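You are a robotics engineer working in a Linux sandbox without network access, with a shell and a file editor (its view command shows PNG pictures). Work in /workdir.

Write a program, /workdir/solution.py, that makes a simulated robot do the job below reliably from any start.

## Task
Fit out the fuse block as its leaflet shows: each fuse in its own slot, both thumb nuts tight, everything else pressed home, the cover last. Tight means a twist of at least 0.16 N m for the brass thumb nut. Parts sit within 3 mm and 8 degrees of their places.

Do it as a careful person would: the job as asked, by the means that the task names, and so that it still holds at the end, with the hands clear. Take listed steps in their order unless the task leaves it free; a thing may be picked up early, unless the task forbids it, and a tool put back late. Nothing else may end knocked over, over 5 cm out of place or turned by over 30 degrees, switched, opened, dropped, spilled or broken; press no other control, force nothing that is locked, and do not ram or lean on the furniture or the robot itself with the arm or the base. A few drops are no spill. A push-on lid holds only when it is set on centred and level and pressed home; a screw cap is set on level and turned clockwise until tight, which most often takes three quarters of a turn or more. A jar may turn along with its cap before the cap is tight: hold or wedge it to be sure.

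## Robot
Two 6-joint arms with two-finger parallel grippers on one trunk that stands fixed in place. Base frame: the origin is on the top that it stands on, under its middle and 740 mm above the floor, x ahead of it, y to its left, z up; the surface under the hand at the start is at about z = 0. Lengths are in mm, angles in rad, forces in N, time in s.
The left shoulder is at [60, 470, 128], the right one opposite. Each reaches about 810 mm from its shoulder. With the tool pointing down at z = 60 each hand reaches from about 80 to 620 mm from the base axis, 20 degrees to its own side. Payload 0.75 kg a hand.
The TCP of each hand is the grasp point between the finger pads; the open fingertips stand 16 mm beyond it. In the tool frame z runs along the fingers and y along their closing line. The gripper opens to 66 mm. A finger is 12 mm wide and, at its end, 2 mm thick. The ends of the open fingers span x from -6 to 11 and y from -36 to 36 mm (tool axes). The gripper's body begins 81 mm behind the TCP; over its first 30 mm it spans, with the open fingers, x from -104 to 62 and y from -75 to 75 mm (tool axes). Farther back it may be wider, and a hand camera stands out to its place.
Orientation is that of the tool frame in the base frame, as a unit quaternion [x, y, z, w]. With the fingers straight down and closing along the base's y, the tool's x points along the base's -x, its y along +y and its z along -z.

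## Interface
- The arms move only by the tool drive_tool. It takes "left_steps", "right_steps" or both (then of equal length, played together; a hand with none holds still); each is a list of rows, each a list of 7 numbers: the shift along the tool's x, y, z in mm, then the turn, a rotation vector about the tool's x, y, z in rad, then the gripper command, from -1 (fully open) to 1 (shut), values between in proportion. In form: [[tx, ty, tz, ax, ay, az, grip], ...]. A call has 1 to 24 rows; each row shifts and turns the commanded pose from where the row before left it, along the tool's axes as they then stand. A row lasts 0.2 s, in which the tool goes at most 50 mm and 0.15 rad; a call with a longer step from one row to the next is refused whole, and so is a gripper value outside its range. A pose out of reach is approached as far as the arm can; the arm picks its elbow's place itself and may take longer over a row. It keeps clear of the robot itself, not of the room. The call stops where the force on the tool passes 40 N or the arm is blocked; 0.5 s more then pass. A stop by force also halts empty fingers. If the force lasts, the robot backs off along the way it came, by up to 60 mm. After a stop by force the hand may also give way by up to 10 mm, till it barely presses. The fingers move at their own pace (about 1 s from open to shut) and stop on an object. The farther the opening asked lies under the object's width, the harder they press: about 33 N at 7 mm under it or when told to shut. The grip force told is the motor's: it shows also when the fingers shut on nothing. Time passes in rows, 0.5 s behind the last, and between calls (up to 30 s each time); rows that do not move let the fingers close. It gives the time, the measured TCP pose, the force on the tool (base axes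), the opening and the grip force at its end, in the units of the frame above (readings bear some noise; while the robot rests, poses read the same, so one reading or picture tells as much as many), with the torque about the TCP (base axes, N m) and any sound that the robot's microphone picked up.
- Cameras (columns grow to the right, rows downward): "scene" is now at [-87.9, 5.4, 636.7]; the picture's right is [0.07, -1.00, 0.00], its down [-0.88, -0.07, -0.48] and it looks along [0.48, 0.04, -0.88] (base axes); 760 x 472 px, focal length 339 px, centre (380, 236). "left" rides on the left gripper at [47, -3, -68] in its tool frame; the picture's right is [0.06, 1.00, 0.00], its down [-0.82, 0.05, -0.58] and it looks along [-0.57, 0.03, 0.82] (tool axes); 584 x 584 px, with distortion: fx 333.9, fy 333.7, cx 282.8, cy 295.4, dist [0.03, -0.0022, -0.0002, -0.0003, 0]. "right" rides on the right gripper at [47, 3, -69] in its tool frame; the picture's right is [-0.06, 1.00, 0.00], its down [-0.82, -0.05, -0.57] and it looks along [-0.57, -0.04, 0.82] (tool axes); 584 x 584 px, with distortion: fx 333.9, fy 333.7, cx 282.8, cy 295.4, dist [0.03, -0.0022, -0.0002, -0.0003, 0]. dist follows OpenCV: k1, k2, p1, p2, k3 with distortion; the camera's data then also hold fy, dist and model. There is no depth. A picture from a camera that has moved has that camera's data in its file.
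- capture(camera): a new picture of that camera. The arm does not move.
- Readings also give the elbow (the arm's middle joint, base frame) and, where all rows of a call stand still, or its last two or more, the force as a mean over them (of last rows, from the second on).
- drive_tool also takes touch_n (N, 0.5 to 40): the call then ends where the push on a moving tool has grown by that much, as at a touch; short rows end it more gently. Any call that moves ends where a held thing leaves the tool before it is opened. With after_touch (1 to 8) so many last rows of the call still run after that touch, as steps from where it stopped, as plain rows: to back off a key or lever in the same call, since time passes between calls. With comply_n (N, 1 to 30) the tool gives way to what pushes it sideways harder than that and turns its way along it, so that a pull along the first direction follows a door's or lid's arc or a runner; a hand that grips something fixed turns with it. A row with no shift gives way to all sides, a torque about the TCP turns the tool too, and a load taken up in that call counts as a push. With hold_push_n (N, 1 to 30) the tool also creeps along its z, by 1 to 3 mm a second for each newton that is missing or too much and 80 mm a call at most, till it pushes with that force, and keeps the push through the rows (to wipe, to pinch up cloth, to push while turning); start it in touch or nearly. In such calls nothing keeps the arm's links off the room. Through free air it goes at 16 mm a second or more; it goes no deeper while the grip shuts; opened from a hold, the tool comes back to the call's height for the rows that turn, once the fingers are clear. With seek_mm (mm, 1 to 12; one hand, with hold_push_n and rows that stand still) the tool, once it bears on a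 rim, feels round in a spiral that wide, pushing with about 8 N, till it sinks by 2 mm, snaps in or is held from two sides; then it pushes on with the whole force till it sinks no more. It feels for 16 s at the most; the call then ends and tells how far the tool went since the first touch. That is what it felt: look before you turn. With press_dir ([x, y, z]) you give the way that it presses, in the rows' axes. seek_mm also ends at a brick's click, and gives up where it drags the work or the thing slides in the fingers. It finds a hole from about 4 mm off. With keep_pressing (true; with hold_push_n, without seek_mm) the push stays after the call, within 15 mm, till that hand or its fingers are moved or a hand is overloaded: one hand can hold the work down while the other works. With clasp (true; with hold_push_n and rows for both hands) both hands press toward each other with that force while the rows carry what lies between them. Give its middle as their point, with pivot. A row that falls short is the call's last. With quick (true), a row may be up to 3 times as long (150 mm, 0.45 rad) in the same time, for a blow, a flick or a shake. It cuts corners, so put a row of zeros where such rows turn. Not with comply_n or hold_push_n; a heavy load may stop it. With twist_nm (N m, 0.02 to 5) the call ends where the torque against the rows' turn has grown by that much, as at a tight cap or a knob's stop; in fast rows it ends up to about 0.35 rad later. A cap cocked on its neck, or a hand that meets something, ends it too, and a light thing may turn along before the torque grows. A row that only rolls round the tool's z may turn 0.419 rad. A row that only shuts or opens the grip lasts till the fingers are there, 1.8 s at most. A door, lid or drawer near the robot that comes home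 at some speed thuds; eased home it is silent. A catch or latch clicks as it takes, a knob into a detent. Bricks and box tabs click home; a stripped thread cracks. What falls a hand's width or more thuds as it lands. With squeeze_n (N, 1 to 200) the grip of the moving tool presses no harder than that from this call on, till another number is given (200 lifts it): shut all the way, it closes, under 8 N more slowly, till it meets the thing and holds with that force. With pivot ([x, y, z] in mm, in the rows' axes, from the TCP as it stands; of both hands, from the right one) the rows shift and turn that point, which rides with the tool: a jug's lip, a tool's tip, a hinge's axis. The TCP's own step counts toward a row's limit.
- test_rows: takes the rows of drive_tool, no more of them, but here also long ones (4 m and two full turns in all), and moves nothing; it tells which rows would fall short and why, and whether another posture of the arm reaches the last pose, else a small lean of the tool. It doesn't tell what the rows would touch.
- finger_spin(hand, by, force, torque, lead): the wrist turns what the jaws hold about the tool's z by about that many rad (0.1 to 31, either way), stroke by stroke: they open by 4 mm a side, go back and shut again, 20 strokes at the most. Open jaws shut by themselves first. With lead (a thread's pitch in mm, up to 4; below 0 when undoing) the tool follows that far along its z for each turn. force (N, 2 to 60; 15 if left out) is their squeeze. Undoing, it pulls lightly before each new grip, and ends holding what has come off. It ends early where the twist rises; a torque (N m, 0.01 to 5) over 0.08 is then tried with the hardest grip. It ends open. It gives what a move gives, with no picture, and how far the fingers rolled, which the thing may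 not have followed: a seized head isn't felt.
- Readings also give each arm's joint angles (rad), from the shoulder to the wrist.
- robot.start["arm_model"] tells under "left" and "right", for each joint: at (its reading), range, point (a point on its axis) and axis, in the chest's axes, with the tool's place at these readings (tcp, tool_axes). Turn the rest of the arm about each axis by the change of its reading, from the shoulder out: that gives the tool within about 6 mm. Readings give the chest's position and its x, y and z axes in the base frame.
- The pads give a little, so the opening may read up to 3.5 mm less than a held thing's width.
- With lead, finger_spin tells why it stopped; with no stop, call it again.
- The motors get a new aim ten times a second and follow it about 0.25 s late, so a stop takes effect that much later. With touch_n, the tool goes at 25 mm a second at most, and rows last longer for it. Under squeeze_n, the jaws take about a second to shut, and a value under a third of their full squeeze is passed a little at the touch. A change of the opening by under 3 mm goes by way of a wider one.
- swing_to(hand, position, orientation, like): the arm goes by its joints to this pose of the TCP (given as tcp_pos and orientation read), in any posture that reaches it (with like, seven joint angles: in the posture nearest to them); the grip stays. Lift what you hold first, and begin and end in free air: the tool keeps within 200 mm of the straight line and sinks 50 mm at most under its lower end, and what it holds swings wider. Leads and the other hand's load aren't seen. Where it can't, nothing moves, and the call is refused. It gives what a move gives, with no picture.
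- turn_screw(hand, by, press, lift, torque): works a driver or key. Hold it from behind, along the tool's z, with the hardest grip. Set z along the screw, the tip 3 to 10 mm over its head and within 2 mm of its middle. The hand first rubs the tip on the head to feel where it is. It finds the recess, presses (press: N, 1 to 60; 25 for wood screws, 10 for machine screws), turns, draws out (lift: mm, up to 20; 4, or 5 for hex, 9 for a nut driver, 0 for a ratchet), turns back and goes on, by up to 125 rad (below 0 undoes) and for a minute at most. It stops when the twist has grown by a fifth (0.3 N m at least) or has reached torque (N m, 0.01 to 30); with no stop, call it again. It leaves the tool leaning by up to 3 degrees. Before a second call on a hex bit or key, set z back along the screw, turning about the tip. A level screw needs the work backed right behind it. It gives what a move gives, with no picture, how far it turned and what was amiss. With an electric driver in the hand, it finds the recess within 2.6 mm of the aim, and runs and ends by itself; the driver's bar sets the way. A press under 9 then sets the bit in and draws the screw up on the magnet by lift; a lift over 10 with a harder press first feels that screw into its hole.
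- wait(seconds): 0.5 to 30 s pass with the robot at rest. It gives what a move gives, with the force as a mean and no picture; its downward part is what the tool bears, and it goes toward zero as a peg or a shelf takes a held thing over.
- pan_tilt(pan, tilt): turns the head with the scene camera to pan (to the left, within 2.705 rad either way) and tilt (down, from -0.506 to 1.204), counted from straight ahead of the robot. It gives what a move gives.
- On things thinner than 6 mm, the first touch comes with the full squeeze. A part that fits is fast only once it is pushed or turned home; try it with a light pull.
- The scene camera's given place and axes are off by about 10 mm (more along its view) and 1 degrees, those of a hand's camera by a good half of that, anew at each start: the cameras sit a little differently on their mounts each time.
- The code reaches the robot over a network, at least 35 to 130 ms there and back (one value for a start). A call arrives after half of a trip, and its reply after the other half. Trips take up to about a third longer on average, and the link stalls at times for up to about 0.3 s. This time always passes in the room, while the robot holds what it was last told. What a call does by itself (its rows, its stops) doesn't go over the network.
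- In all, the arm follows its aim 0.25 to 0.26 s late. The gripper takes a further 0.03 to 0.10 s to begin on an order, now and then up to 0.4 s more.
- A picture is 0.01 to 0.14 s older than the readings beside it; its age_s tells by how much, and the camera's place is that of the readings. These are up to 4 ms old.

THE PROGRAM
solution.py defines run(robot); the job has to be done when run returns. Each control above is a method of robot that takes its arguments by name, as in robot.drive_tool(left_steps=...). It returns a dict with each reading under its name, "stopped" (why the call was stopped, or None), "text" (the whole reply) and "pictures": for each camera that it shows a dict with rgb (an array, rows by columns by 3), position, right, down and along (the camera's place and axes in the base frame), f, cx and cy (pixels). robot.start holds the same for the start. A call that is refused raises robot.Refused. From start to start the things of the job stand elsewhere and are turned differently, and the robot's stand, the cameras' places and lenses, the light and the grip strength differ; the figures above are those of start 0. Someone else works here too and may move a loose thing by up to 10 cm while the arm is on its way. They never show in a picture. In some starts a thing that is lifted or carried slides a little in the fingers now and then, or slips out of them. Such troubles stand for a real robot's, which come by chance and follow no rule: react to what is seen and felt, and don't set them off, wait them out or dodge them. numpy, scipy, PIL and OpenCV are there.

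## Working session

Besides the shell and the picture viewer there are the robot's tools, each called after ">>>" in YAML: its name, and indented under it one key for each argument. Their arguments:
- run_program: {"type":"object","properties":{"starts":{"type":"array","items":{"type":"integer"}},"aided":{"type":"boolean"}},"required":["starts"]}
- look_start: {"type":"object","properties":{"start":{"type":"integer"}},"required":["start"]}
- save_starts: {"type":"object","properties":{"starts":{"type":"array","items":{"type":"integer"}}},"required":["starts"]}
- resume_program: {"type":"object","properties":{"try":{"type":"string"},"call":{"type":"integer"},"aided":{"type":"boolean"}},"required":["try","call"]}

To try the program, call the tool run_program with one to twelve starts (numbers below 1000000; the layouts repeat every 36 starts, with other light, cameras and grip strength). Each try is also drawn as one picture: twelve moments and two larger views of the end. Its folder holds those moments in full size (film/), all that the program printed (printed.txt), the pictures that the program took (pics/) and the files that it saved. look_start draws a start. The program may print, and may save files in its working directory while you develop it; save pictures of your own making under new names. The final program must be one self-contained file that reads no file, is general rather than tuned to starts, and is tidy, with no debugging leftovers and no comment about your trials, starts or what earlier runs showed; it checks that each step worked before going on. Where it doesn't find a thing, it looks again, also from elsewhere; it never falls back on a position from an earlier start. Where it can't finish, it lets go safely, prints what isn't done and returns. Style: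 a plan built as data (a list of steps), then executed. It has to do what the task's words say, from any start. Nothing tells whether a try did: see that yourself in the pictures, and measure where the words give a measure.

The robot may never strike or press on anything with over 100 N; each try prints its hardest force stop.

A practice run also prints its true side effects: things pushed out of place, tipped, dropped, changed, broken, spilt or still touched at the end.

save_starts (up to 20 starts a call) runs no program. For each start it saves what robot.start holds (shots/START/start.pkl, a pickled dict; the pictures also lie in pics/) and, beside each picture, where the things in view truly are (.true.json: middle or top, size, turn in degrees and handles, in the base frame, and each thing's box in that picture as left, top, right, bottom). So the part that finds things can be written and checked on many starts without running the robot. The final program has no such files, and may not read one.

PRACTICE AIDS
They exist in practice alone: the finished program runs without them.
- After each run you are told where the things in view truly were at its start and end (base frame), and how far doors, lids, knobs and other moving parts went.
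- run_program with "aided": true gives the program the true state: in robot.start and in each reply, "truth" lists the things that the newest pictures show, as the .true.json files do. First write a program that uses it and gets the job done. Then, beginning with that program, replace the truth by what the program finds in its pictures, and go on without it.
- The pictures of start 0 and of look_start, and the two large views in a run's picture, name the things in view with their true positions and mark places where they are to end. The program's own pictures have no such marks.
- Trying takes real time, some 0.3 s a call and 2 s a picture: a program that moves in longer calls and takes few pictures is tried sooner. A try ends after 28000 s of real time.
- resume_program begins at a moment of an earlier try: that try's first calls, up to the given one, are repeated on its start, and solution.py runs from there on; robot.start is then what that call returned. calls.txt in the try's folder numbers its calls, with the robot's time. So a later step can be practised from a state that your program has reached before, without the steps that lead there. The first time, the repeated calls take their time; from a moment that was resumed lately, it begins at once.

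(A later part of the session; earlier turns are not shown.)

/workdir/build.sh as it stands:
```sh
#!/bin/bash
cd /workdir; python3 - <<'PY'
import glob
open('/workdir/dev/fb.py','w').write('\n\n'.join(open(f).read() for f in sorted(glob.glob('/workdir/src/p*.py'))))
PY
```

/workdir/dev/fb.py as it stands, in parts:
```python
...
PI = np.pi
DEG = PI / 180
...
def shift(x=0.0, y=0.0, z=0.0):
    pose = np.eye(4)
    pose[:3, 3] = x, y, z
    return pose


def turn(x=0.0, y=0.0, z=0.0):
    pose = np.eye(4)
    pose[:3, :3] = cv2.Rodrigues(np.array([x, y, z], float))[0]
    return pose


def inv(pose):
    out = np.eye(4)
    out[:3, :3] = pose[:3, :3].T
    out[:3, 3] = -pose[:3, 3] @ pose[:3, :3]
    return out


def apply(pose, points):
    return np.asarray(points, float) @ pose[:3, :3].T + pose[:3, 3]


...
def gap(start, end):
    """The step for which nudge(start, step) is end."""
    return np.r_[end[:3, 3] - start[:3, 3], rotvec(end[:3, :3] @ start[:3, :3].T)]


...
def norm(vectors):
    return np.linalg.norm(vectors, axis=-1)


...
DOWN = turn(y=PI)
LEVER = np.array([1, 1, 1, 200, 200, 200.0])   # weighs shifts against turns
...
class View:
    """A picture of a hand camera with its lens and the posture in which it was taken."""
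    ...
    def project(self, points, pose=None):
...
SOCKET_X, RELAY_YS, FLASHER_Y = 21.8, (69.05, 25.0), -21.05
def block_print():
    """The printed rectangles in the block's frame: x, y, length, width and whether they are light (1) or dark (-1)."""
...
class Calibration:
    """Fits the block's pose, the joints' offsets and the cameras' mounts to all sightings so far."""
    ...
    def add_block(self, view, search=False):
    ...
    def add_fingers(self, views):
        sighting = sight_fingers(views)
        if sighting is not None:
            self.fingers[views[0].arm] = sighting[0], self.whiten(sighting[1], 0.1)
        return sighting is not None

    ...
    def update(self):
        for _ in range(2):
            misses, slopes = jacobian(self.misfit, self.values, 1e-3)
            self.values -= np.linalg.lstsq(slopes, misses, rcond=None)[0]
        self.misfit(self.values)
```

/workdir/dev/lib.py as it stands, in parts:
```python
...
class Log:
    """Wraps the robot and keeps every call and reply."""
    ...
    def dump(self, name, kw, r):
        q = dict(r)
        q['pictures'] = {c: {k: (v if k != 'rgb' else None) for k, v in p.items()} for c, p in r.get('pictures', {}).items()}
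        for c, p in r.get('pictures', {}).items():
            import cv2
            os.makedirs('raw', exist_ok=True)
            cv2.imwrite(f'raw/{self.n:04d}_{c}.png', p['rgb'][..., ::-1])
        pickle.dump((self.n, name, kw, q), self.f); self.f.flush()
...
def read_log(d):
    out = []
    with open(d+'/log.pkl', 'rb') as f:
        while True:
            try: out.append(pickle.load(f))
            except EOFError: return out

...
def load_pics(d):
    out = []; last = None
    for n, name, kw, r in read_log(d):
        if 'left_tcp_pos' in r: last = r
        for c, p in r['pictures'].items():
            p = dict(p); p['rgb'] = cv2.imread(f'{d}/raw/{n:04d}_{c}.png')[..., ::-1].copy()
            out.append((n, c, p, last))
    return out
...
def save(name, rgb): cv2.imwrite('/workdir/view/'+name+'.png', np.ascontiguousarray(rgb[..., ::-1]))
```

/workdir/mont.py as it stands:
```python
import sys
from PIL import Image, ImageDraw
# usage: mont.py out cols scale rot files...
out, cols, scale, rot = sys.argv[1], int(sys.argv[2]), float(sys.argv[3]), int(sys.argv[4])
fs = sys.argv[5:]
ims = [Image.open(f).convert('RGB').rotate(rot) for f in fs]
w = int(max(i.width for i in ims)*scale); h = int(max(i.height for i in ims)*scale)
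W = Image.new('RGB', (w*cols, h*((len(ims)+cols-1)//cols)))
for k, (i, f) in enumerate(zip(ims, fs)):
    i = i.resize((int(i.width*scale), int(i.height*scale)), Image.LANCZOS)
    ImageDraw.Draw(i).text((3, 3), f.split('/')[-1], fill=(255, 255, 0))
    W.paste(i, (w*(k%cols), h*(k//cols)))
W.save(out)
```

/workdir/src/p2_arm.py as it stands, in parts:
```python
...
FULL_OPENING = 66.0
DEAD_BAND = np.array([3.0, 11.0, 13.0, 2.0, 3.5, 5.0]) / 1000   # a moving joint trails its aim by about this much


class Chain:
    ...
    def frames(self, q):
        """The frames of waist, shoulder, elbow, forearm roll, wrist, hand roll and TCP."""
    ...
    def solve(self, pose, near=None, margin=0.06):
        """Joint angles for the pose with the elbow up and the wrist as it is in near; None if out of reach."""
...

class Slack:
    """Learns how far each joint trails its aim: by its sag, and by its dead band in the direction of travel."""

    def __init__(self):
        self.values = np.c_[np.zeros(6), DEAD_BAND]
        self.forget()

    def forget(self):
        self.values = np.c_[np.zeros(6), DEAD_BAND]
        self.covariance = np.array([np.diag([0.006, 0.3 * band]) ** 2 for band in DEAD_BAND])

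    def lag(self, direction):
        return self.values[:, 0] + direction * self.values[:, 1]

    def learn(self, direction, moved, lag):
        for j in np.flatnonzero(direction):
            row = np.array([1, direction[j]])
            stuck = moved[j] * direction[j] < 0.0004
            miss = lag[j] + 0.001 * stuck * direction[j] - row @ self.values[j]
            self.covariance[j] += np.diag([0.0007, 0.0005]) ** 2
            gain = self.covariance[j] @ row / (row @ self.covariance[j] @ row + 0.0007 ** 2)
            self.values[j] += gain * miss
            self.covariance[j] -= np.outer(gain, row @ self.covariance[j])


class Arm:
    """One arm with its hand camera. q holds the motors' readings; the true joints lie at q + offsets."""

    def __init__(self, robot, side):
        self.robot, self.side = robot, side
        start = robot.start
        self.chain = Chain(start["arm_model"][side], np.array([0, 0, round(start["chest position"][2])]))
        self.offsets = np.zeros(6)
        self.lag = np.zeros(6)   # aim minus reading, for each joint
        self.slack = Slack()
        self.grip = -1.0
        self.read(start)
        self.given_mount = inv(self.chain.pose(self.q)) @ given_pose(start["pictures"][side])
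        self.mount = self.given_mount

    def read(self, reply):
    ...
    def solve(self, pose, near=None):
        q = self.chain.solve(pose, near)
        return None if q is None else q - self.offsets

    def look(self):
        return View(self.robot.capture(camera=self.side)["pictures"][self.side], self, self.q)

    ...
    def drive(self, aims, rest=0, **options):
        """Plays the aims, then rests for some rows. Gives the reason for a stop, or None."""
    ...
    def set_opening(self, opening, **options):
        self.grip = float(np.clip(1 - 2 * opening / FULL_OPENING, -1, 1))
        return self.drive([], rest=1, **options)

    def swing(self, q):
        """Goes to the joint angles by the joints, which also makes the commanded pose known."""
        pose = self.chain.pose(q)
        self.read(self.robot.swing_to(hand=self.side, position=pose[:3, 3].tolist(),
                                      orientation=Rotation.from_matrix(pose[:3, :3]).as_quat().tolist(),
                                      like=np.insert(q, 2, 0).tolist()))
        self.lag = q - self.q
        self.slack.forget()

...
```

View /workdir/view/a.png

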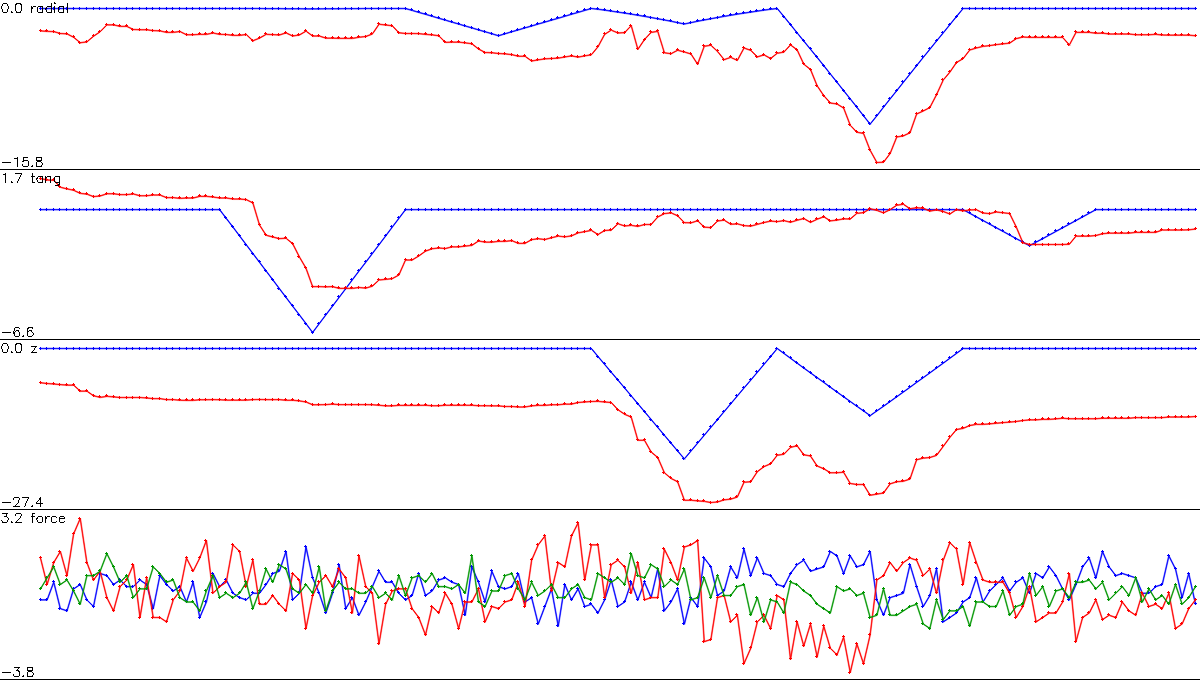

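```bash
cd /workdir
python3 - <<'E'
s=open('src/p2_arm.py').read()
i=s.index('class Slack:'); j=s.index('class Arm:')
s=s[:i]+s[j:]
s=s.replace('''DEAD_BAND = np.array([3.0, 11.0, 13.0, 2.0, 3.5, 5.0]) / 1000   # a moving joint trails its aim by about this much
''','')
s=s.replace("        self.slack = Slack()\n","        self.bias = np.zeros(6)   # what the lag has been beyond the expected\n")
i=s.index('    def swing(')
s=s[:i]+'''    def expected_lag(self, q, direction):
        """How far each joint trails its aim: by its sag, and by its friction in the direction of travel."""
        reach = norm((self.chain.frames(q)[4][:3, 3] - self.chain.shoulder)[:2])
        sag = np.array([0, -0.047 * reach, -10.5, 0, 0, 0])
        friction = np.array([4.5, 0.028 * reach, 9.0, 2.5, 2.0, 4.0])
        return (sag + friction * direction) / 1000 + self.bias

    def swing(self, q):
        """Goes to the joint angles by the joints, which also makes the commanded pose known."""
        self.bias = np.zeros(6)
        aim = q + self.expected_lag(q, 0)
        pose = self.chain.pose(aim)
        self.read(self.robot.swing_to(hand=self.side, position=pose[:3, 3].tolist(),
                                      orientation=Rotation.from_matrix(pose[:3, :3]).as_quat().tolist(),
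                                      like=np.insert(aim, 2, 0).tolist()))
        self.lag = aim - self.q

    def ease(self, goal, speed=25.0, learn=True, **options):
        """One steady move to the joint angles, leading each joint by its lag."""
        before, way = self.q, goal - self.q
        direction = np.sign(way) * (np.abs(way) > [0.001, 0.0015, 0.002, 0.002, 0.002, 0.004])
        lead = self.expected_lag(goal, direction)
        count = int(np.clip(norm(gap(self.pose(), self.pose(goal)) * LEVER) / (0.2 * speed) + 1.5, 1, 20))
        stop = self.drive([before + lead + way * i / count for i in range(count + 1)], **options)
        if learn and not stop:
            self.bias += 0.5 * np.abs(direction) * np.clip(goal - self.q, -0.01, 0.01)
        return stop

    def settle(self, pose, tolerance=0.7, tries=6):
        """Eases to the pose till the TCP lies within the tolerance."""
        goal = self.solve(pose, self.q)
        for _ in range(tries):
            self.ease(goal)
            if norm((self.pose() - pose)[:3, 3] * [1, 1, 0.5]) < tolerance:
                break
'''
open('src/p2_arm.py','w').write(s)
E
./build.sh
cat > dev/ex.py <<'E'
import sys, time, pickle
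import lib
from fb import *
_f=open('out.txt','w')
def P(*a): print(*a,file=_f,flush=True)
def O(p, yaw=0, pitch=0, roll=0):
    return shift(*p) @ turn(z=yaw*DEG) @ turn(y=pitch*DEG) @ turn(x=roll*DEG) @ DOWN
def jump(arm, pose, rest=1):
    q = arm.solve(pose)
    assert q is not None, pose
    s = arm.drive([q+arm.expected_lag(q,0)], rest)
    if s: P('stop', s)
def watch_pose(arm, target, az, el, dist):
    d=np.array([np.cos(az*DEG)*np.cos(el*DEG),np.sin(az*DEG)*np.cos(el*DEG),-np.sin(el*DEG)])
    return shift(*(np.array(target)-d*(dist-83))) @ O([0,0,0],az,el-55)
def park(a): jump(a, O([330, 420*(1 if a.side=='left' else -1), 280]))
def setup(robot):
    rb = lib.Log(robot)
    L, R = Arm(rb, 'left'), Arm(rb, 'right')
    cal = Calibration([L, R])
    R.swing(R.solve(O([330, -420, 280]))); L.swing(L.solve(O([300, 100, 240])))
    b = np.array([245, 0, 0.])
    for a, s in ((L, 1), (R, -1)):
        vs = []
        for d, yaw, pitch, roll in (((30, 0, 190), 0, 10, 0), ((10, 10, 150), -80, 0, 0), ((0, -10, 140), 80, 10, 0), ((0, 30, 130), 0, 15, -20), ((0, 30, 130), -90, -30, 0)):
            T=O(b+np.array(d)*[1, s, 1], yaw*s, pitch, roll*s)
            if a.solve(T) is None: P('unreachable'); continue
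            jump(a, T, 2)
            v = a.look(); vs.append(v)
            if not cal.add_block(v, True): P('no block')
            else: b = np.r_[cal.block[:2, 3], 0]
        cal.add_fingers(vs); cal.update()
        park(a)
    P('block', cal.values[:3])
    pickle.dump(dict(values=cal.values,block=cal.block,arms={a.side:(a.offsets,a.mount,a.given_mount) for a in (L,R)}),open('cal.pkl','wb'))
    return rb, L, R, cal
def truth(robot, name):
    return [t for t in robot.start['truth'] if t['name']==name]
def snap(a, name):
    v=a.look(); cv2.imwrite(name+'.png', v.rgb[::-1,::-1,::-1]); P('pic',name,a.robot.n); return v
def tail(a):
    t=a.reply['text'].split('\n')
    return [l for l in t if not l.startswith(('left_','right_','clock','chest','head'))]
def state(a, tag, ref=np.eye(4)):
    P(tag, round(a.reply['clock'],1), 'p',gap(ref,a.pose())[:3], 'r',gap(ref,a.pose())[3:]/DEG, 'F',a.force,'op',a.opening, a.reply[a.side+'_finger_force'], tail(a))
def best_yaw(a, p, yaw, period, pref=None):
    opts=[(yaw+k*period) for k in range(-8,9)]
    opts=[(y,a.solve(O(p,y))) for y in opts if -180<y<=180]
    return min([o for o in opts if o[1] is not None], key=lambda o: abs(o[1][5]))[0]
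def grab(a, T, opening, squeeze=200):
    a.set_opening(opening)
    jump(a, shift(z=110)@T); jump(a, shift(z=45)@T)
    a.settle(shift(z=25)@T, 1.0); state(a,'over',T)
    a.ease(a.solve(T,a.q)); a.settle(T,1.0,3); state(a,'down',T)
    a.set_opening(0, squeeze_n=squeeze); a.drive([],2); state(a,'shut',T)
    return a.pose()
E
cat > solution.py <<'E'
import sys; sys.path.insert(0, '/workdir/dev')
from ex import *
def run(robot):
    rb, L, R, cal = setup(robot)
    B=cal.block
    t=truth(robot,'black relay')[0]; p=[*t['centre'][:2],36]
    T=O(p,best_yaw(L,p,t['yaw'],90))@shift(x=-3.2)
    L.set_opening(50); jump(L,shift(z=110)@T); snap(L,'a0')
    G=grab(L,T,50); snap(L,'a1')
    jump(L,shift(z=100)@T); snap(L,'a2'); state(L,'lifted')
    S=B@O([SOCKET_X,RELAY_YS[0],36],-90)@shift(x=-3.2)   # blade tips on the pad
    jump(L,shift(z=60)@S)
    jump(R,watch_pose(R,apply(B,[SOCKET_X,RELAY_YS[0],10]),90,20,230))
    jump(L,shift(z=25)@S)
    for k,(dx,dy) in enumerate(((4,0),(2.5,0),(1.5,0),(0,1.5),(0,0))):
        D=shift(dx,dy,0)@S
        jump(L,shift(z=25)@D); L.settle(shift(z=6)@D,0.5); state(L,f'hover{k}',S)
        if k==0: snap(L,'b0'); snap(R,'b1')
        for dz in (0,-4,-8,-12,-16):
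            L.ease(L.solve(shift(z=dz)@D,L.q),learn=False); state(L,f'  {dz}',S)
        snap(R,f'c{k}')
        if gap(S,L.pose())[2]<-3: break
    for f in (10,20,30):
        L.drive([],8,hold_push_n=f); state(L,f'push{f}',S)
    snap(R,'d0')
    L.set_opening(45); state(L,'open',S)
    jump(L,shift(z=80)@S); snap(L,'d1'); snap(R,'d2')
E
```

```text
(no output)
```

>>> run_program:
  starts: [0]
  aided: true

```text
start 0: the program ran to its end; ended at 141 s after 102 calls; force stops 1, the hardest at 40 N; side effects: none; picture: runs/010_start0/film.png
truly, at the start (base frame, mm): main fuse strip middle [224.0, -387.0, 7.0], turned 156.0 degrees; orange fuse middle [356.0, 230.0, 3.0], turned 151.0 degrees; red fuse middle [162.0, 361.0, 3.0], turned -107.0 degrees; blue fuse middle [213.0, 140.0, 8.0], turned -90.0 degrees; yellow fuse middle [333.0, 156.0, 3.0], turned 33.0 degrees; white fuse middle [105.0, -23.0, 3.0], turned -91.0 degrees; green fuse middle [273.0, 469.0, 3.0], turned 39.0 degrees; black relay middle [128.0, 239.0, 18.0], turned 149.0 degrees; black relay middle [126.0, 151.0, 18.0], turned -24.0 degrees; silver flasher can middle [334.0, 73.0, 22.0], turned 156.0 degrees; brass thumb nut middle [63.0, -55.0, 7.0], turned 157.0 degrees; red stud boot middle [286.0, -296.0, 7.0], turned 138.0 degrees; brass thumb nut middle [201.0, -244.0, 7.0], turned -157.0 degrees; red stud boot middle [203.0, -182.0, 7.0], turned -49.0 degrees; clear cover middle [391.0, -120.0, 48.0], turned 78.0 degrees; fuse rest middle [270.0, 305.0, 7.0], turned -90.0 degrees
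truly, at the end (base frame, mm): main fuse strip middle [224.0, -387.0, 7.0], turned 156.0 degrees; orange fuse middle [356.0, 230.0, 3.0], turned 151.0 degrees; red fuse middle [162.0, 361.0, 3.0], turned -107.0 degrees; blue fuse middle [213.0, 140.0, 8.0], turned -90.0 degrees; yellow fuse middle [333.0, 156.0, 3.0], turned 33.0 degrees; white fuse middle [105.0, -23.0, 3.0], turned -91.0 degrees; green fuse middle [273.0, 469.0, 3.0], turned 39.0 degrees; black relay middle [271.0, 76.0, 58.0], turned 90.0 degrees; black relay middle [126.0, 151.0, 18.0], turned -24.0 degrees; silver flasher can middle [334.0, 73.0, 22.0], turned 156.0 degrees; brass thumb nut middle [63.0, -55.0, 7.0], turned 157.0 degrees; red stud boot middle [286.0, -296.0, 7.0], turned 138.0 degrees; brass thumb nut middle [201.0, -244.0, 7.0], turned -157.0 degrees; red stud boot middle [203.0, -182.0, 7.0], turned -49.0 degrees; clear cover middle [391.0, -120.0, 48.0], turned 78.0 degrees; fuse rest middle [270.0, 305.0, 7.0], turned -90.0 degrees
```

```bash
cd /workdir; d=$(ls -d runs/* | tail -1); sed 's/  */ /g' $d/out.txt; python3 mont.py view/a.png 4 0.6 0 $d/[a-d][0-9].png
```

```text
unreachable
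block [238.34 5.73 0.34]
pic a0 25
over 53.5 p [-0.05 0.6 25.6 ] r [-0.22 -0.05 0.13] F [-0.2 -0.3 1. ] op 50.1 0.0 ["left joints allow a turn about the tool's z of: [3.84, -2.269]"]
down 56.5 p [-0.03 0.14 0.54] r [ 0.06 0.06 -0.18] F [0.5 0.5 1. ] op 50.1 0.0 ["left joints allow a turn about the tool's z of: [3.84, -2.269]"]
shut 58.8 p [-0.09 0.15 0.22] r [-0.02 0.1 -0.02] F [0.3 0. 6. ] op 27.1 32.8 ["left joints allow a turn about the tool's z of: [3.84, -2.269]"]
pic a1 34
pic a2 36
lifted 60.3 p [131.21 239.59 132.27] r [ -47.64 -173.3 -1.09] F [ 0.6 0.2 -1. ] op 27.1 32.6 ["left joints allow a turn about the tool's z of: [3.84, -2.269]"]
hover0 75.0 p [ 3.71 -0.02 6. ] r [0.03 0.06 0.03] F [-1.3 1.6 -1.5] op 27.1 32.8 ["left joints allow a turn about the tool's z of: [2.618, -3.491]"]
pic b0 46
pic b1 47
 0 76.5 p [ 4.39 -0.46 1.5 ] r [-0.04 -0.1 0. ] F [-0.6 0.5 6.8] op 27.1 33.2 ["left joints allow a turn about the tool's z of: [2.618, -3.491]"]
 -4 77.7 p [ 4.38 -0.45 1.36] r [-0.1 -0.13 -0. ] F [-0.7 1.9 12.3] op 27.1 32.7 ["left joints allow a turn about the tool's z of: [2.618, -3.491]"]
 -8 79.1 p [ 4.27 -0.57 1.32] r [-0.43 -0.28 0.05] F [-1.1 3.4 15. ] op 27.1 32.7 ["left joints allow a turn about the tool's z of: [2.618, -3.491]"]
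 -12 80.7 p [ 4.36 -0.86 1.19] r [-0.62 -0.42 0.03] F [-2.3 3.9 18.9] op 27.1 32.9 ["left joints allow a turn about the tool's z of: [2.618, -3.491]"]
 -16 82.3 p [ 4.68 -1.69 0.82] r [-1.3 -0.71 0.03] F [-3.4 5.4 22.5] op 27.1 33.4 ["left joints allow a turn about the tool's z of: [2.618, -3.491]"]
pic c0 53
hover1 90.3 p [2.13 0.56 5.1 ] r [0.05 0.02 0.02] F [ 0.7 -1.5 -0.6] op 27.0 32.6 ["left joints allow a turn about the tool's z of: [2.618, -3.491]"]
 0 91.5 p [1.44 1.16 1.03] r [ 0.1 0.08 -0.04] F [-0.5 -0.5 4.8] op 27.0 33.2 ["left joints allow a turn about the tool's z of: [2.618, -3.491]"]
 -4 92.8 p [1.5 0.77 0.89] r [-0.02 0.09 -0.03] F [-1.5 1.6 12.4] op 27.0 32.5 ["left joints allow a turn about the tool's z of: [2.618, -3.491]"]
 -8 94.2 p [1.56 0.78 0.87] r [-0.27 0.02 -0.02] F [-1.9 4.2 18. ] op 27.0 33.3 ["left joints allow a turn about the tool's z of: [2.618, -3.491]"]
 -12 95.8 p [ 2.4 -1.04 1.04] r [-0.96 -0.34 -0.03] F [-1.8 3.6 17.3] op 27.0 33.3 ["left joints allow a turn about the tool's z of: [2.618, -3.491]"]
 -16 97.4 p [ 3.12 -1.99 1.1 ] r [-1.32 -0.67 -0.06] F [-3.1 6. 23.6] op 27.0 32.8 ["left joints allow a turn about the tool's z of: [2.618, -3.491]"]
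pic c1 66
hover2 101.4 p [1.64 0.04 6.39] r [-0.14 0.1 -0.13] F [ 2.4 -3.1 -0.3] op 27.0 33.5 ["left joints allow a turn about the tool's z of: [2.618, -3.491]"]
 0 102.6 p [1.71 0.07 1.09] r [-0.1 -0.13 -0.04] F [0.2 0. 7.5] op 27.0 33.1 ["left joints allow a turn about the tool's z of: [2.618, -3.491]"]
 -4 103.8 p [1.72 0.05 1.08] r [-0.25 -0.25 -0.05] F [-0.3 1.8 12.6] op 27.0 33.0 ["left joints allow a turn about the tool's z of: [2.618, -3.491]"]
 -8 105.3 p [ 2.08 -1.17 0.82] r [-0.71 -0.44 -0.21] F [-1.5 2.8 14.3] op 27.0 32.8 ["left joints allow a turn about the tool's z of: [2.618, -3.491]"]
 -12 106.9 p [ 2.42 -1.77 0.84] r [-1.2 -0.63 -0.14] F [-2.1 3.4 18.6] op 27.0 32.8 ["left joints allow a turn about the tool's z of: [2.618, -3.491]"]
 -16 108.7 p [ 2.51 -1.97 0.79] r [-1.41 -0.78 -0.16] F [-1.5 4.8 20.2] op 27.0 32.3 ["left joints allow a turn about the tool's z of: [2.618, -3.491]"]
pic c2 75
hover3 111.5 p [-0.3 1.27 6.14] r [ 0.16 0.08 -0.01] F [-0.3 -0.2 0.7] op 27.0 32.8 ["left joints allow a turn about the tool's z of: [2.618, -3.491]"]
 0 112.7 p [-1.03 2.3 1.04] r [ 0.13 -0.02 -0.06] F [-0.1 0.6 7.2] op 27.0 32.7 ["left joints allow a turn about the tool's z of: [2.618, -3.491]"]
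 -4 113.9 p [-0.66 1.98 1.03] r [-0.08 -0.14 0.14] F [-2. 2.1 12.9] op 27.0 32.6 ["left joints allow a turn about the tool's z of: [2.618, -3.491]"]
 -8 115.3 p [0.07 1.18 0.92] r [-0.55 -0.25 0.06] F [-3.6 2.9 15.9] op 27.0 32.6 ["left joints allow a turn about the tool's z of: [2.618, -3.491]"]
 -12 116.9 p [-0.06 1.34 0.95] r [-1.31 -0.68 0.03] F [-2.4 3.1 18.7] op 27.0 33.2 ["left joints allow a turn about the tool's z of: [2.618, -3.491]"]
 -16 118.8 p [ 0.98 -0.28 0.86] r [-1.82 -0.89 0.01] F [-2.9 6.5 21. ] op 27.0 33.7 ["left joints allow a turn about the tool's z of: [2.618, -3.491]"]
pic c3 83
hover4 124.6 p [-0.12 0.44 6.22] r [-0.13 -0.05 0.18] F [-1.7 2.6 -0.1] op 27.0 32.4 ["left joints allow a turn about the tool's z of: [2.618, -3.491]"]
 0 125.8 p [ 0.3 -0.92 1.09] r [-0.03 0.05 0.02] F [0. 0.2 5.7] op 27.0 32.3 ["left joints allow a turn about the tool's z of: [2.618, -3.491]"]
 -4 127.0 p [ 0.4 -1.13 0.98] r [-0.19 -0.04 -0. ] F [-1. 2. 12.3] op 27.0 33.1 ["left joints allow a turn about the tool's z of: [2.618, -3.491]"]
 -8 128.4 p [ 0.68 -1.96 1.11] r [-0.56 -0.14 0.06] F [-2.6 2.8 14.9] op 27.0 32.9 ["left joints allow a turn about the tool's z of: [2.618, -3.491]"]
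 -12 130.0 p [ 1.57 -3.68 0.95] r [-1.04 -0.66 -0.12] F [-1.8 2.6 17.3] op 27.0 33.3 ["left joints allow a turn about the tool's z of: [2.618, -3.491]"]
 -16 131.8 p [ 2.1 -4.18 0.68] r [-1.57 -0.79 0.19] F [-3.9 3.8 23.7] op 27.0 33.5 ["left joints allow a turn about the tool's z of: [2.618, -3.491]"]
pic c4 94
push10 134.2 p [ 1.9 -3.15 1.09] r [-1.34 -0.61 0.22] F [ 0.1 0.5 10.4] op 27.0 33.4 ["left joints allow a turn about the tool's z of: [2.618, -3.491]"]
push20 136.4 p [ 2.1 -3.56 0.97] r [-1.45 -0.68 0.21] F [-2.6 3.3 20.3] op 27.0 33.4 ["left joints allow a turn about the tool's z of: [2.618, -3.491]"]
push30 138.6 p [ 3.06 -7.93 -0.55] r [-2.91 -1.08 0.34] F [-3.5 4.2 27.7] op 27.1 32.7 ["left joints allow a turn about the tool's z of: [2.618, -3.491]"]
pic d0 98
open 139.7 p [ 3.17 -3.07 -19.04] r [-0.88 -0.2 0.42] F [-0.3 -0.1 0.2] op 36.5 0.0 ["left joints allow a turn about the tool's z of: [2.618, -3.491]", 'stops so far: 1, the hardest at 40 N', 'stopped in row 1 (left hand): the force on the tool passed its limit at 40 N (the readings are from after the stop); the commanded pose is now the measured one']
pic d1 101
pic d2 102
```

View /workdir/view/a.png

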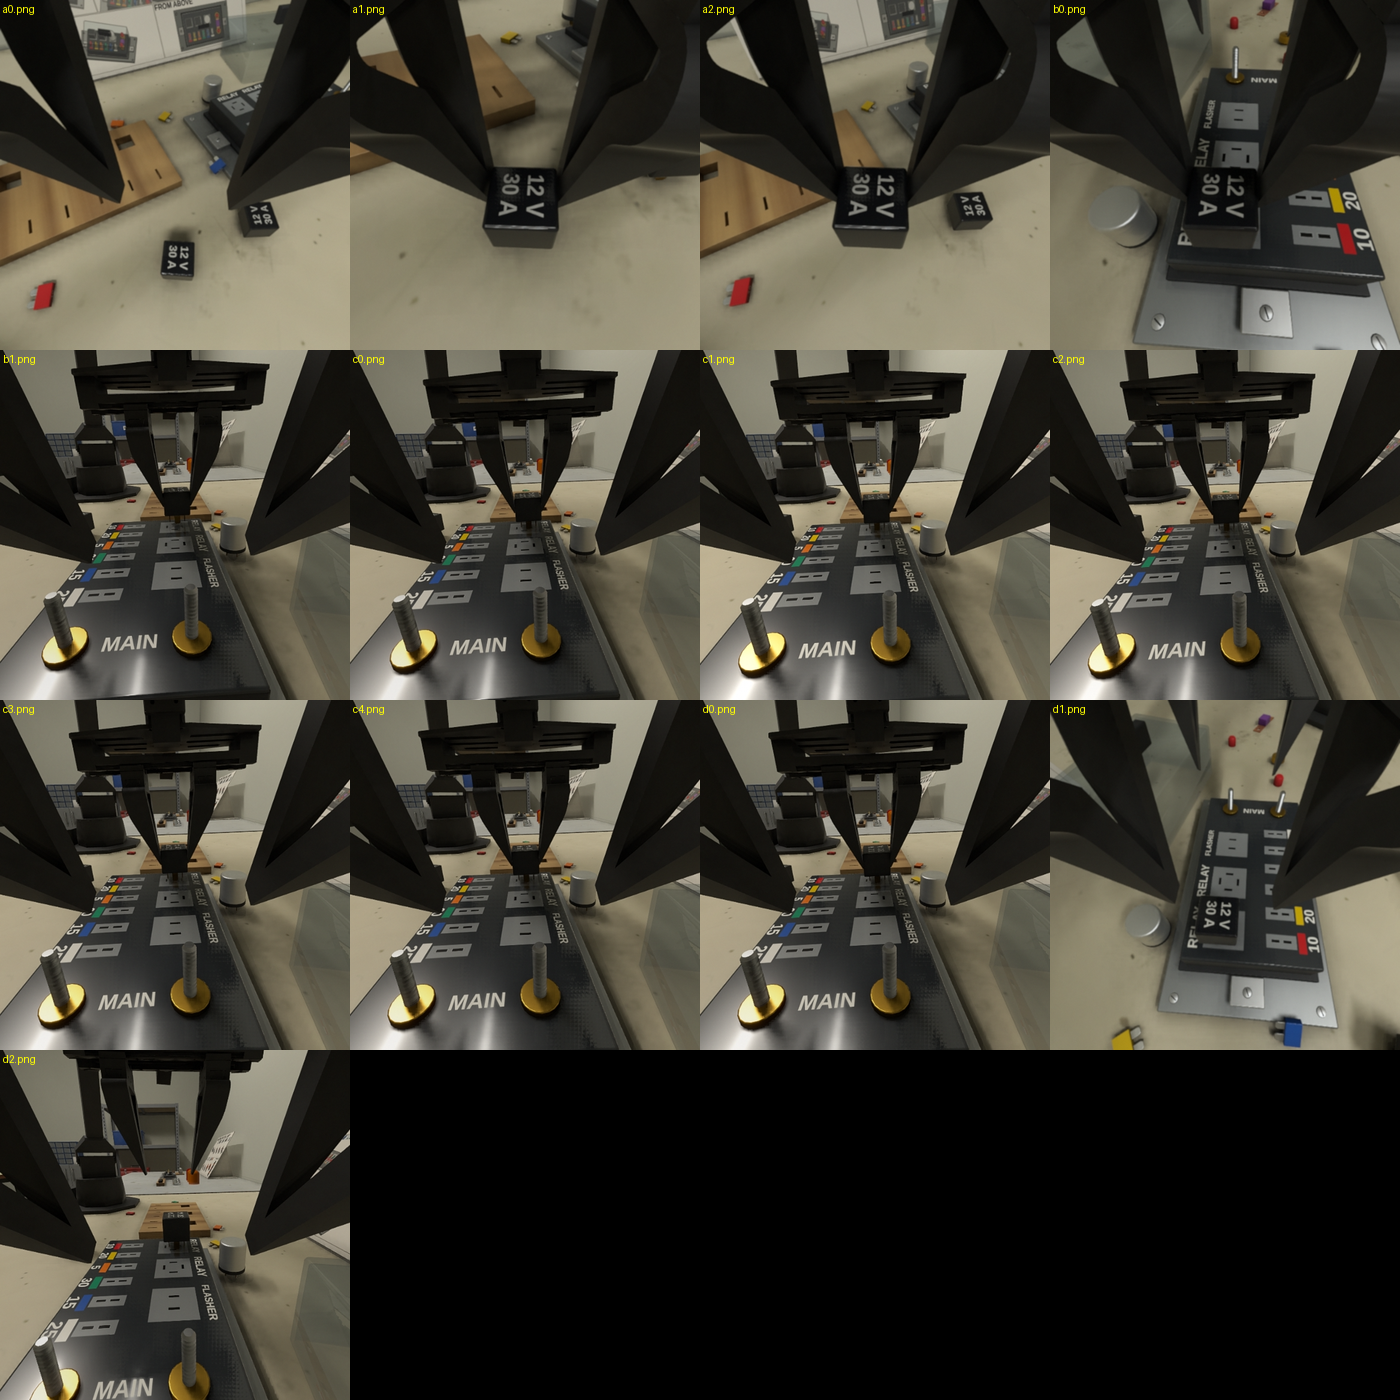

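```bash
cd /workdir; cat > dev/off.py <<'E'
import lib, pickle, glob
from fb import *
class _R: pass
def last(k=-1): return sorted(glob.glob('/workdir/runs/*'))[k]
def load(d):
    log=lib.read_log(d)
    r=_R(); r.start=log[0][3]
    arms={h:Arm(r,h) for h in ('left','right')}
    c=pickle.load(open(d+'/cal.pkl','rb'))
    for h,a in arms.items(): a.offsets,a.mount,a.given_mount=c['arms'][h]
    V={}
    for n,cam,p,rr in lib.load_pics(d):
        if n==0 or cam=='scene': continue
        for a in arms.values(): a.read(rr)
        a=arms[cam]; V[n]=View(p,a,a.q); V[n].truth=rr.get('truth'); V[n].tools={h:b.pose() for h,b in arms.items()}
    return V,c['block'],arms
def box(x,y,z0,z1,cx=0,cy=0):
    c=np.array([[cx+a*x/2,cy+b*y/2,z] for z in (z0,z1) for a,b in ((1,1),(1,-1),(-1,-1),(-1,1))])
    return [c[[0,1,2,3,0]],c[[4,5,6,7,4]]]+[c[[i,i+4]] for i in range(4)]
def ring(r,z,cx=0,cy=0):
    t=np.linspace(0,2*PI,40); return [np.c_[cx+r*np.cos(t),cy+r*np.sin(t),z+0*t]]
def print_lines():
    return sum([box(l,w,0,0,x,y)[:1] for x,y,l,w,_ in block_print()],[])
def crop(v, centre, half, zoom, items=(), cam=None, gam=.6):
    """upright crop about a 3D point with wireframes: items = (pose, lines, colour)"""
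    c=v.project(np.array(centre,float),cam); n=int(2*half*zoom)
    M=np.array([[-zoom,0,n/2+zoom*c[0]],[0,-zoom,n/2+zoom*c[1]]])
    im=cv2.warpAffine(v.rgb,M,(n,n),flags=cv2.INTER_CUBIC); im=np.uint8((im/255.)**gam*255)
    for pose,lines,col in items:
        for l in lines:
            p=v.project(apply(pose,l),cam)@M[:,:2].T+M[:,2]
            cv2.polylines(im,[np.int32(p*8)],False,col,1,cv2.LINE_AA,3)
    return im
def grid(im, u0, v0, res, step=10):
    im=im.copy()
    for k in range(-400,400,step):
        j=int((k-u0)/res); i=int((v0-k)/res)
        if 0<=j<im.shape[1]: im[::4,j]=(255,0,0); cv2.putText(im,str(k),(j+1,10),0,.35,(255,255,0))
        if 0<=i<im.shape[0]: im[i,::4]=(255,0,0); cv2.putText(im,str(k),(0,i-1),0,.35,(255,255,0))
    return im
def plane(v, cam, o, eu, ev, u0, u1, v0, v1, res, step=10, gam=.6):
    us=np.arange(u0,u1,res); vs=np.arange(v1,v0,-res)
    X=np.array(o)+us[None,:,None]*np.array(eu)+vs[:,None,None]*np.array(ev)
    im=cv2.remap(v.rgb,*np.moveaxis(v.project(X,cam).astype(np.float32),-1,0),cv2.INTER_CUBIC)
    return grid(np.uint8((im/255.)**gam*255),u0,v1,res,step)
RED=(255,0,0); GRN=(0,255,0)
E
cd dev; python3 -c "
from off import *
V,B,arms=load(last())
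H=inv(shift(0,0,36)@DOWN@shift(x=-3.2))
rel=box(28,28,11,36)
ims=[]
for n,half,z in ((36,125,2),(46,125,2),(47,62.5,4),(94,62.5,4),(101,125,2),(102,62.5,4)):
    v=V[n]; T=v.tools['left']@H
    if n>100: T=B@shift(SOCKET_X,RELAY_YS[0],0)
    ims.append(crop(v,apply(T,[0,0,18]),half,z,[(T,rel,RED),(B,print_lines(),GRN)]))
lib.save('a',np.vstack([np.hstack(ims[:3]),np.hstack(ims[3:])]))
"
```

```text
(no output)
```

View /workdir/view/a.png

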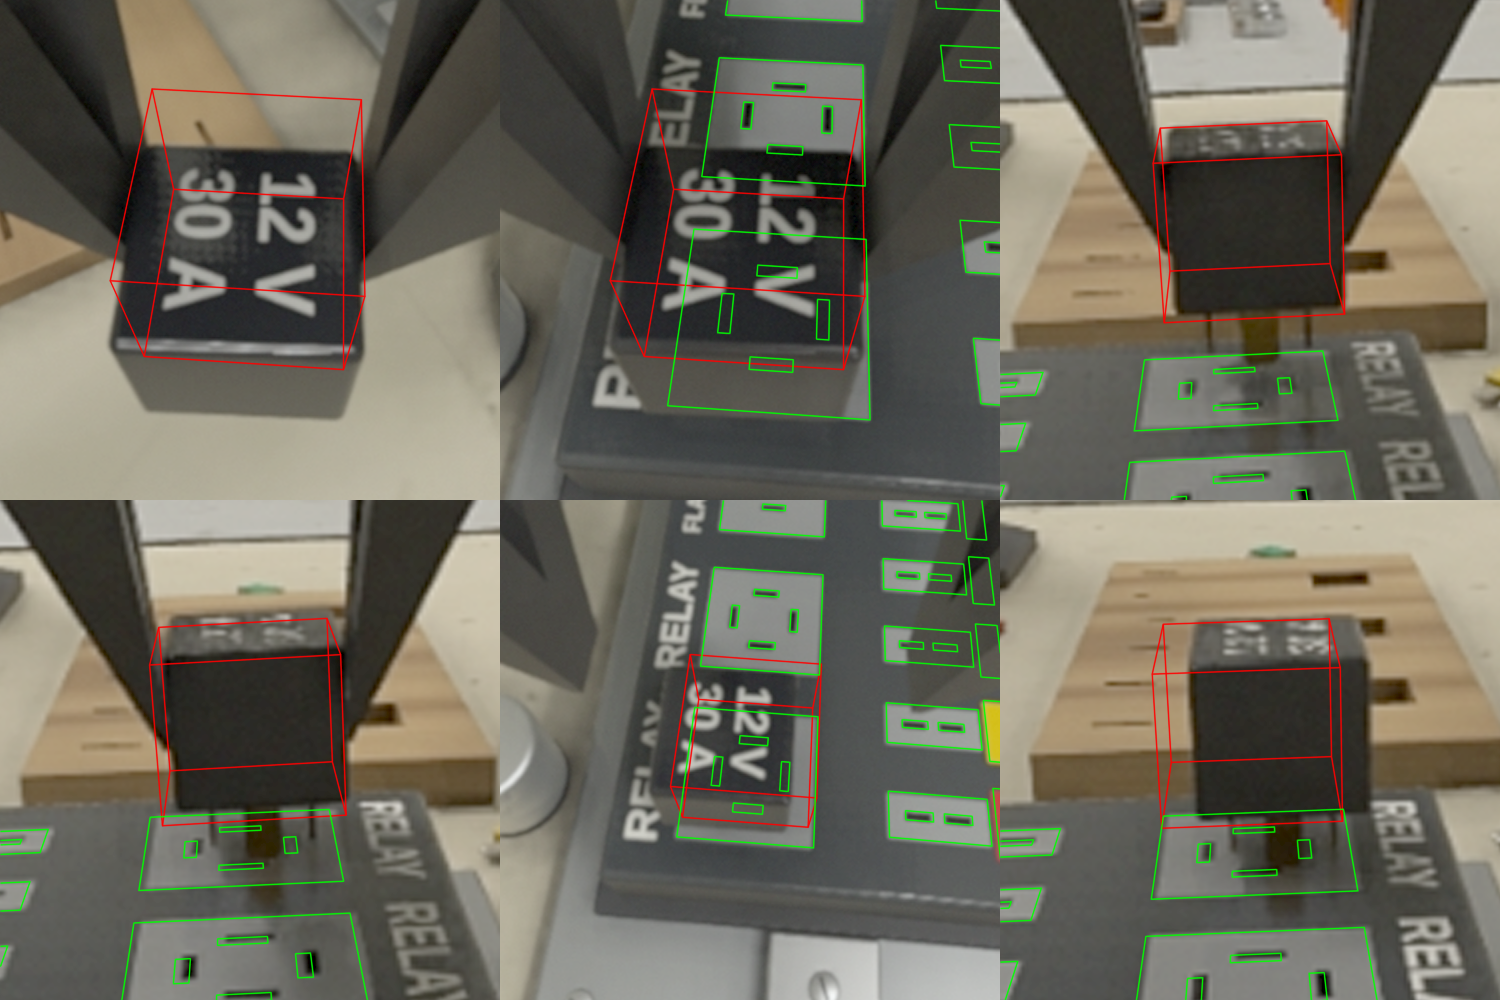

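```bash
cd /workdir; python3 mont.py view/a.png 6 0.36 0 $(for i in $(seq 0 35); do echo shots/$i/pics/000_scene.png; done)
```

```text
(no output)
```

View /workdir/view/a.png

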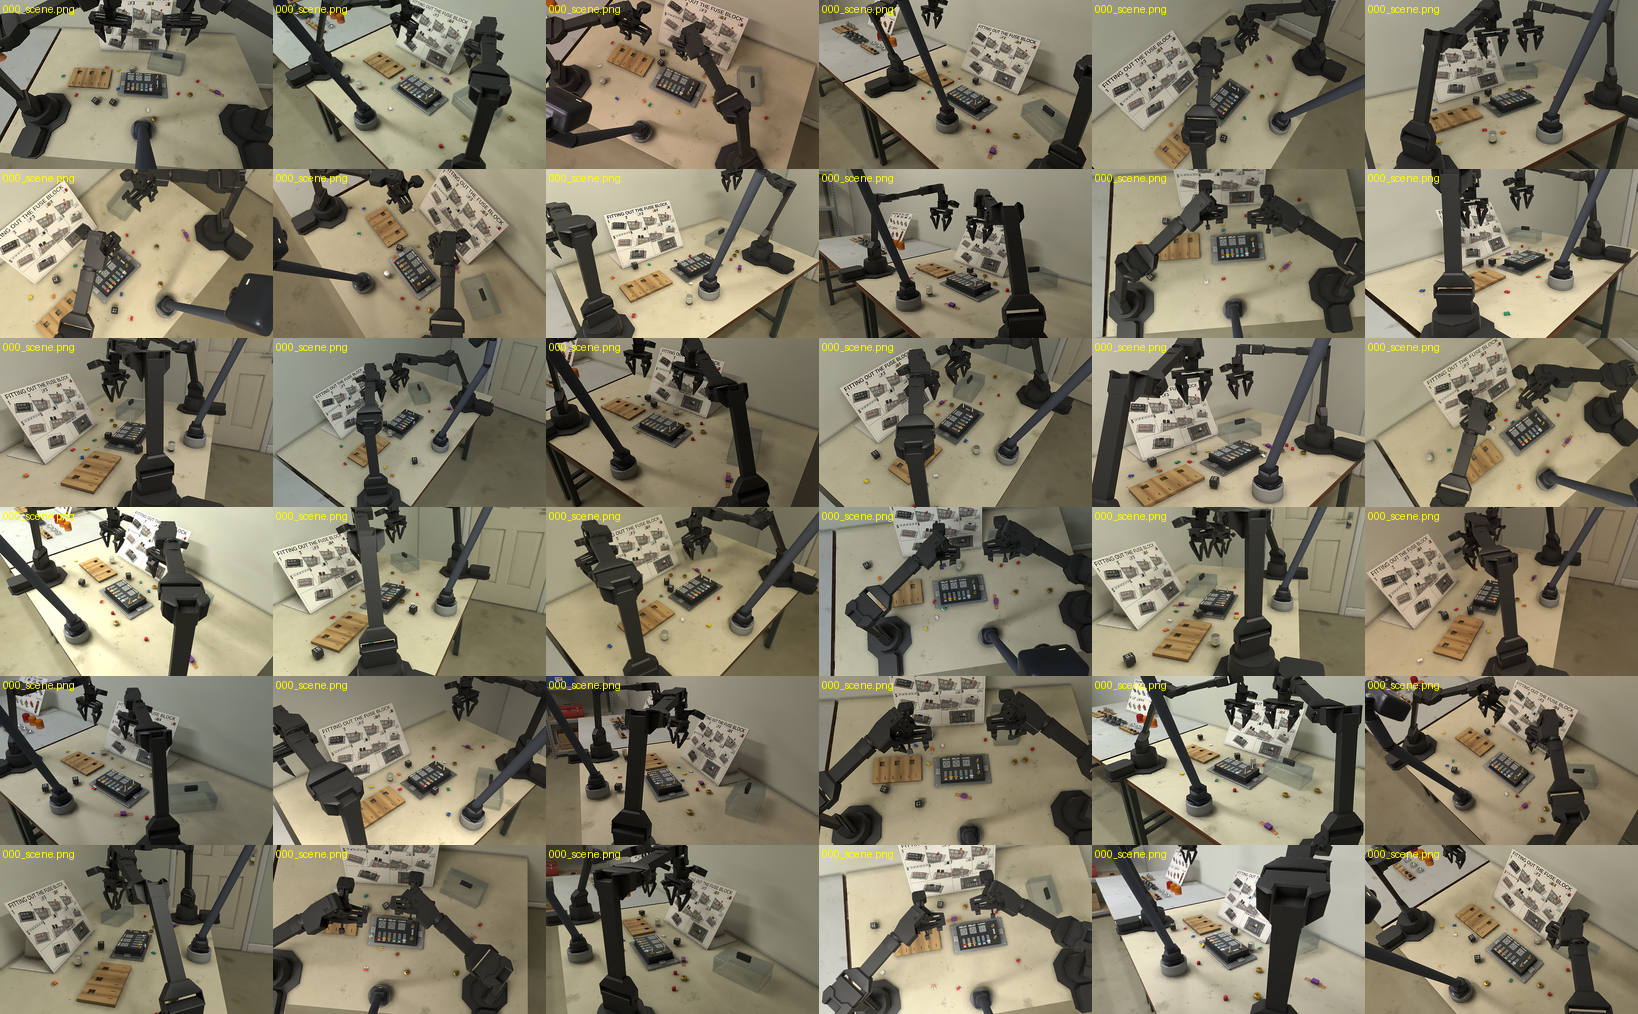

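```bash
cd /workdir; cat > solution.py <<'E'
import sys; sys.path.insert(0, '/workdir/dev')
from ex import *
def run(robot):
    rb, L, R, cal = setup(robot)
    def views(a,name,p,lst):
        for k,(az,el,d) in enumerate(lst):
            T=watch_pose(a,p,az,el,d)
            if a.solve(T) is None: P('unreach',name,k); continue
            jump(a,shift(z=90)@T,0); jump(a,T,2); snap(a,f'{name}{k}'); jump(a,shift(z=110)@T,0)
    views(R,'strip',[220,-387,7],[(-24,85,125),(-24,35,150),(66,30,150),(20,55,130)])
    views(R,'nut',[197,-244,7],[(60,85,120),(60,50,125),(50,22,165)])
    views(R,'boot',[282,-296,7],[(40,85,120),(40,50,125),(40,22,165)])
    views(R,'cover',[387,-120,60],[(78,80,240),(78,30,300),(10,40,260),(45,50,240)])
    b=cal.block[:3,3]
    views(R,'stud',b+[0,-73,12],[(90,15,170),(20,25,170),(90,80,140)])
    views(R,'side',b+[0,-60,-15],[(90,25,200),(30,30,220)])
    park(R)
    views(L,'fuse',[268,469,3],[(39,85,118),(39,40,135),(-51,35,140),(129,35,140)])
    views(L,'flasher',[329,73,22],[(-80,80,150),(-70,20,190),(-30,20,190)])
    views(L,'side',b+[0,60,-15],[(-90,35,200)]*1)
    park(L)
E
```

```text
(no output)
```

>>> run_program:
  starts: [0]
  aided: true

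```text
start 0: the program crashed; ended at 110 s after 73 calls; force stops 0; side effects: none; picture: runs/011_start0/film.png
truly, at the start (base frame, mm): main fuse strip middle [224.0, -387.0, 7.0], turned 156.0 degrees; orange fuse middle [356.0, 230.0, 3.0], turned 151.0 degrees; red fuse middle [162.0, 361.0, 3.0], turned -107.0 degrees; blue fuse middle [213.0, 140.0, 8.0], turned -90.0 degrees; yellow fuse middle [333.0, 156.0, 3.0], turned 33.0 degrees; white fuse middle [105.0, -23.0, 3.0], turned -91.0 degrees; green fuse middle [273.0, 469.0, 3.0], turned 39.0 degrees; black relay middle [128.0, 239.0, 18.0], turned 149.0 degrees; black relay middle [126.0, 151.0, 18.0], turned -24.0 degrees; silver flasher can middle [334.0, 73.0, 22.0], turned 156.0 degrees; brass thumb nut middle [63.0, -55.0, 7.0], turned 157.0 degrees; red stud boot middle [286.0, -296.0, 7.0], turned 138.0 degrees; brass thumb nut middle [201.0, -244.0, 7.0], turned -157.0 degrees; red stud boot middle [203.0, -182.0, 7.0], turned -49.0 degrees; clear cover middle [391.0, -120.0, 48.0], turned 78.0 degrees; fuse rest middle [270.0, 305.0, 7.0], turned -90.0 degrees
truly, at the end (base frame, mm): main fuse strip middle [224.0, -387.0, 7.0], turned 156.0 degrees; orange fuse middle [356.0, 230.0, 3.0], turned 151.0 degrees; red fuse middle [162.0, 361.0, 3.0], turned -107.0 degrees; blue fuse middle [213.0, 140.0, 8.0], turned -90.0 degrees; yellow fuse middle [333.0, 156.0, 3.0], turned 33.0 degrees; white fuse middle [105.0, -23.0, 3.0], turned -91.0 degrees; green fuse middle [273.0, 469.0, 3.0], turned 39.0 degrees; black relay middle [128.0, 239.0, 18.0], turned 149.0 degrees; black relay middle [126.0, 151.0, 18.0], turned -24.0 degrees; silver flasher can middle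 [334.0, 73.0, 22.0], turned 156.0 degrees; brass thumb nut middle [63.0, -55.0, 7.0], turned 157.0 degrees; red stud boot middle [286.0, -296.0, 7.0], turned 138.0 degrees; brass thumb nut middle [201.0, -244.0, 7.0], turned -157.0 degrees; red stud boot middle [203.0, -182.0, 7.0], turned -49.0 degrees; clear cover middle [391.0, -120.0, 48.0], turned 78.0 degrees; fuse rest middle [270.0, 305.0, 7.0], turned -90.0 degrees
Traceback (most recent call last):
  File "solution.py", line 15, in run
    views(R,'stud',b+[0,-73,12],[(90,15,170),(20,25,170),(90,80,140)])
    ~~~~~^^^^^^^^^^^^^^^^^^^^^^^^^^^^^^^^^^^^^^^^^^^^^^^^^^^^^^^^^^^^^
  File "solution.py", line 9, in views
    jump(a,shift(z=90)@T,0); jump(a,T,2); snap(a,f'{name}{k}'); jump(a,shift(z=110)@T,0)
                                                                ~~~~^^^^^^^^^^^^^^^^^^^^
  File "/workdir/dev/ex.py", line 10, in jump
    assert q is not None, pose
           ^^^^^^^^^^^^^
AssertionError: [[ -0.    -1.    -0.   238.32]
 [ -0.91   0.    -0.42 -77.27]
 [  0.42   0.    -0.91 216.13]
 [  0.     0.     0.     1.  ]]
```

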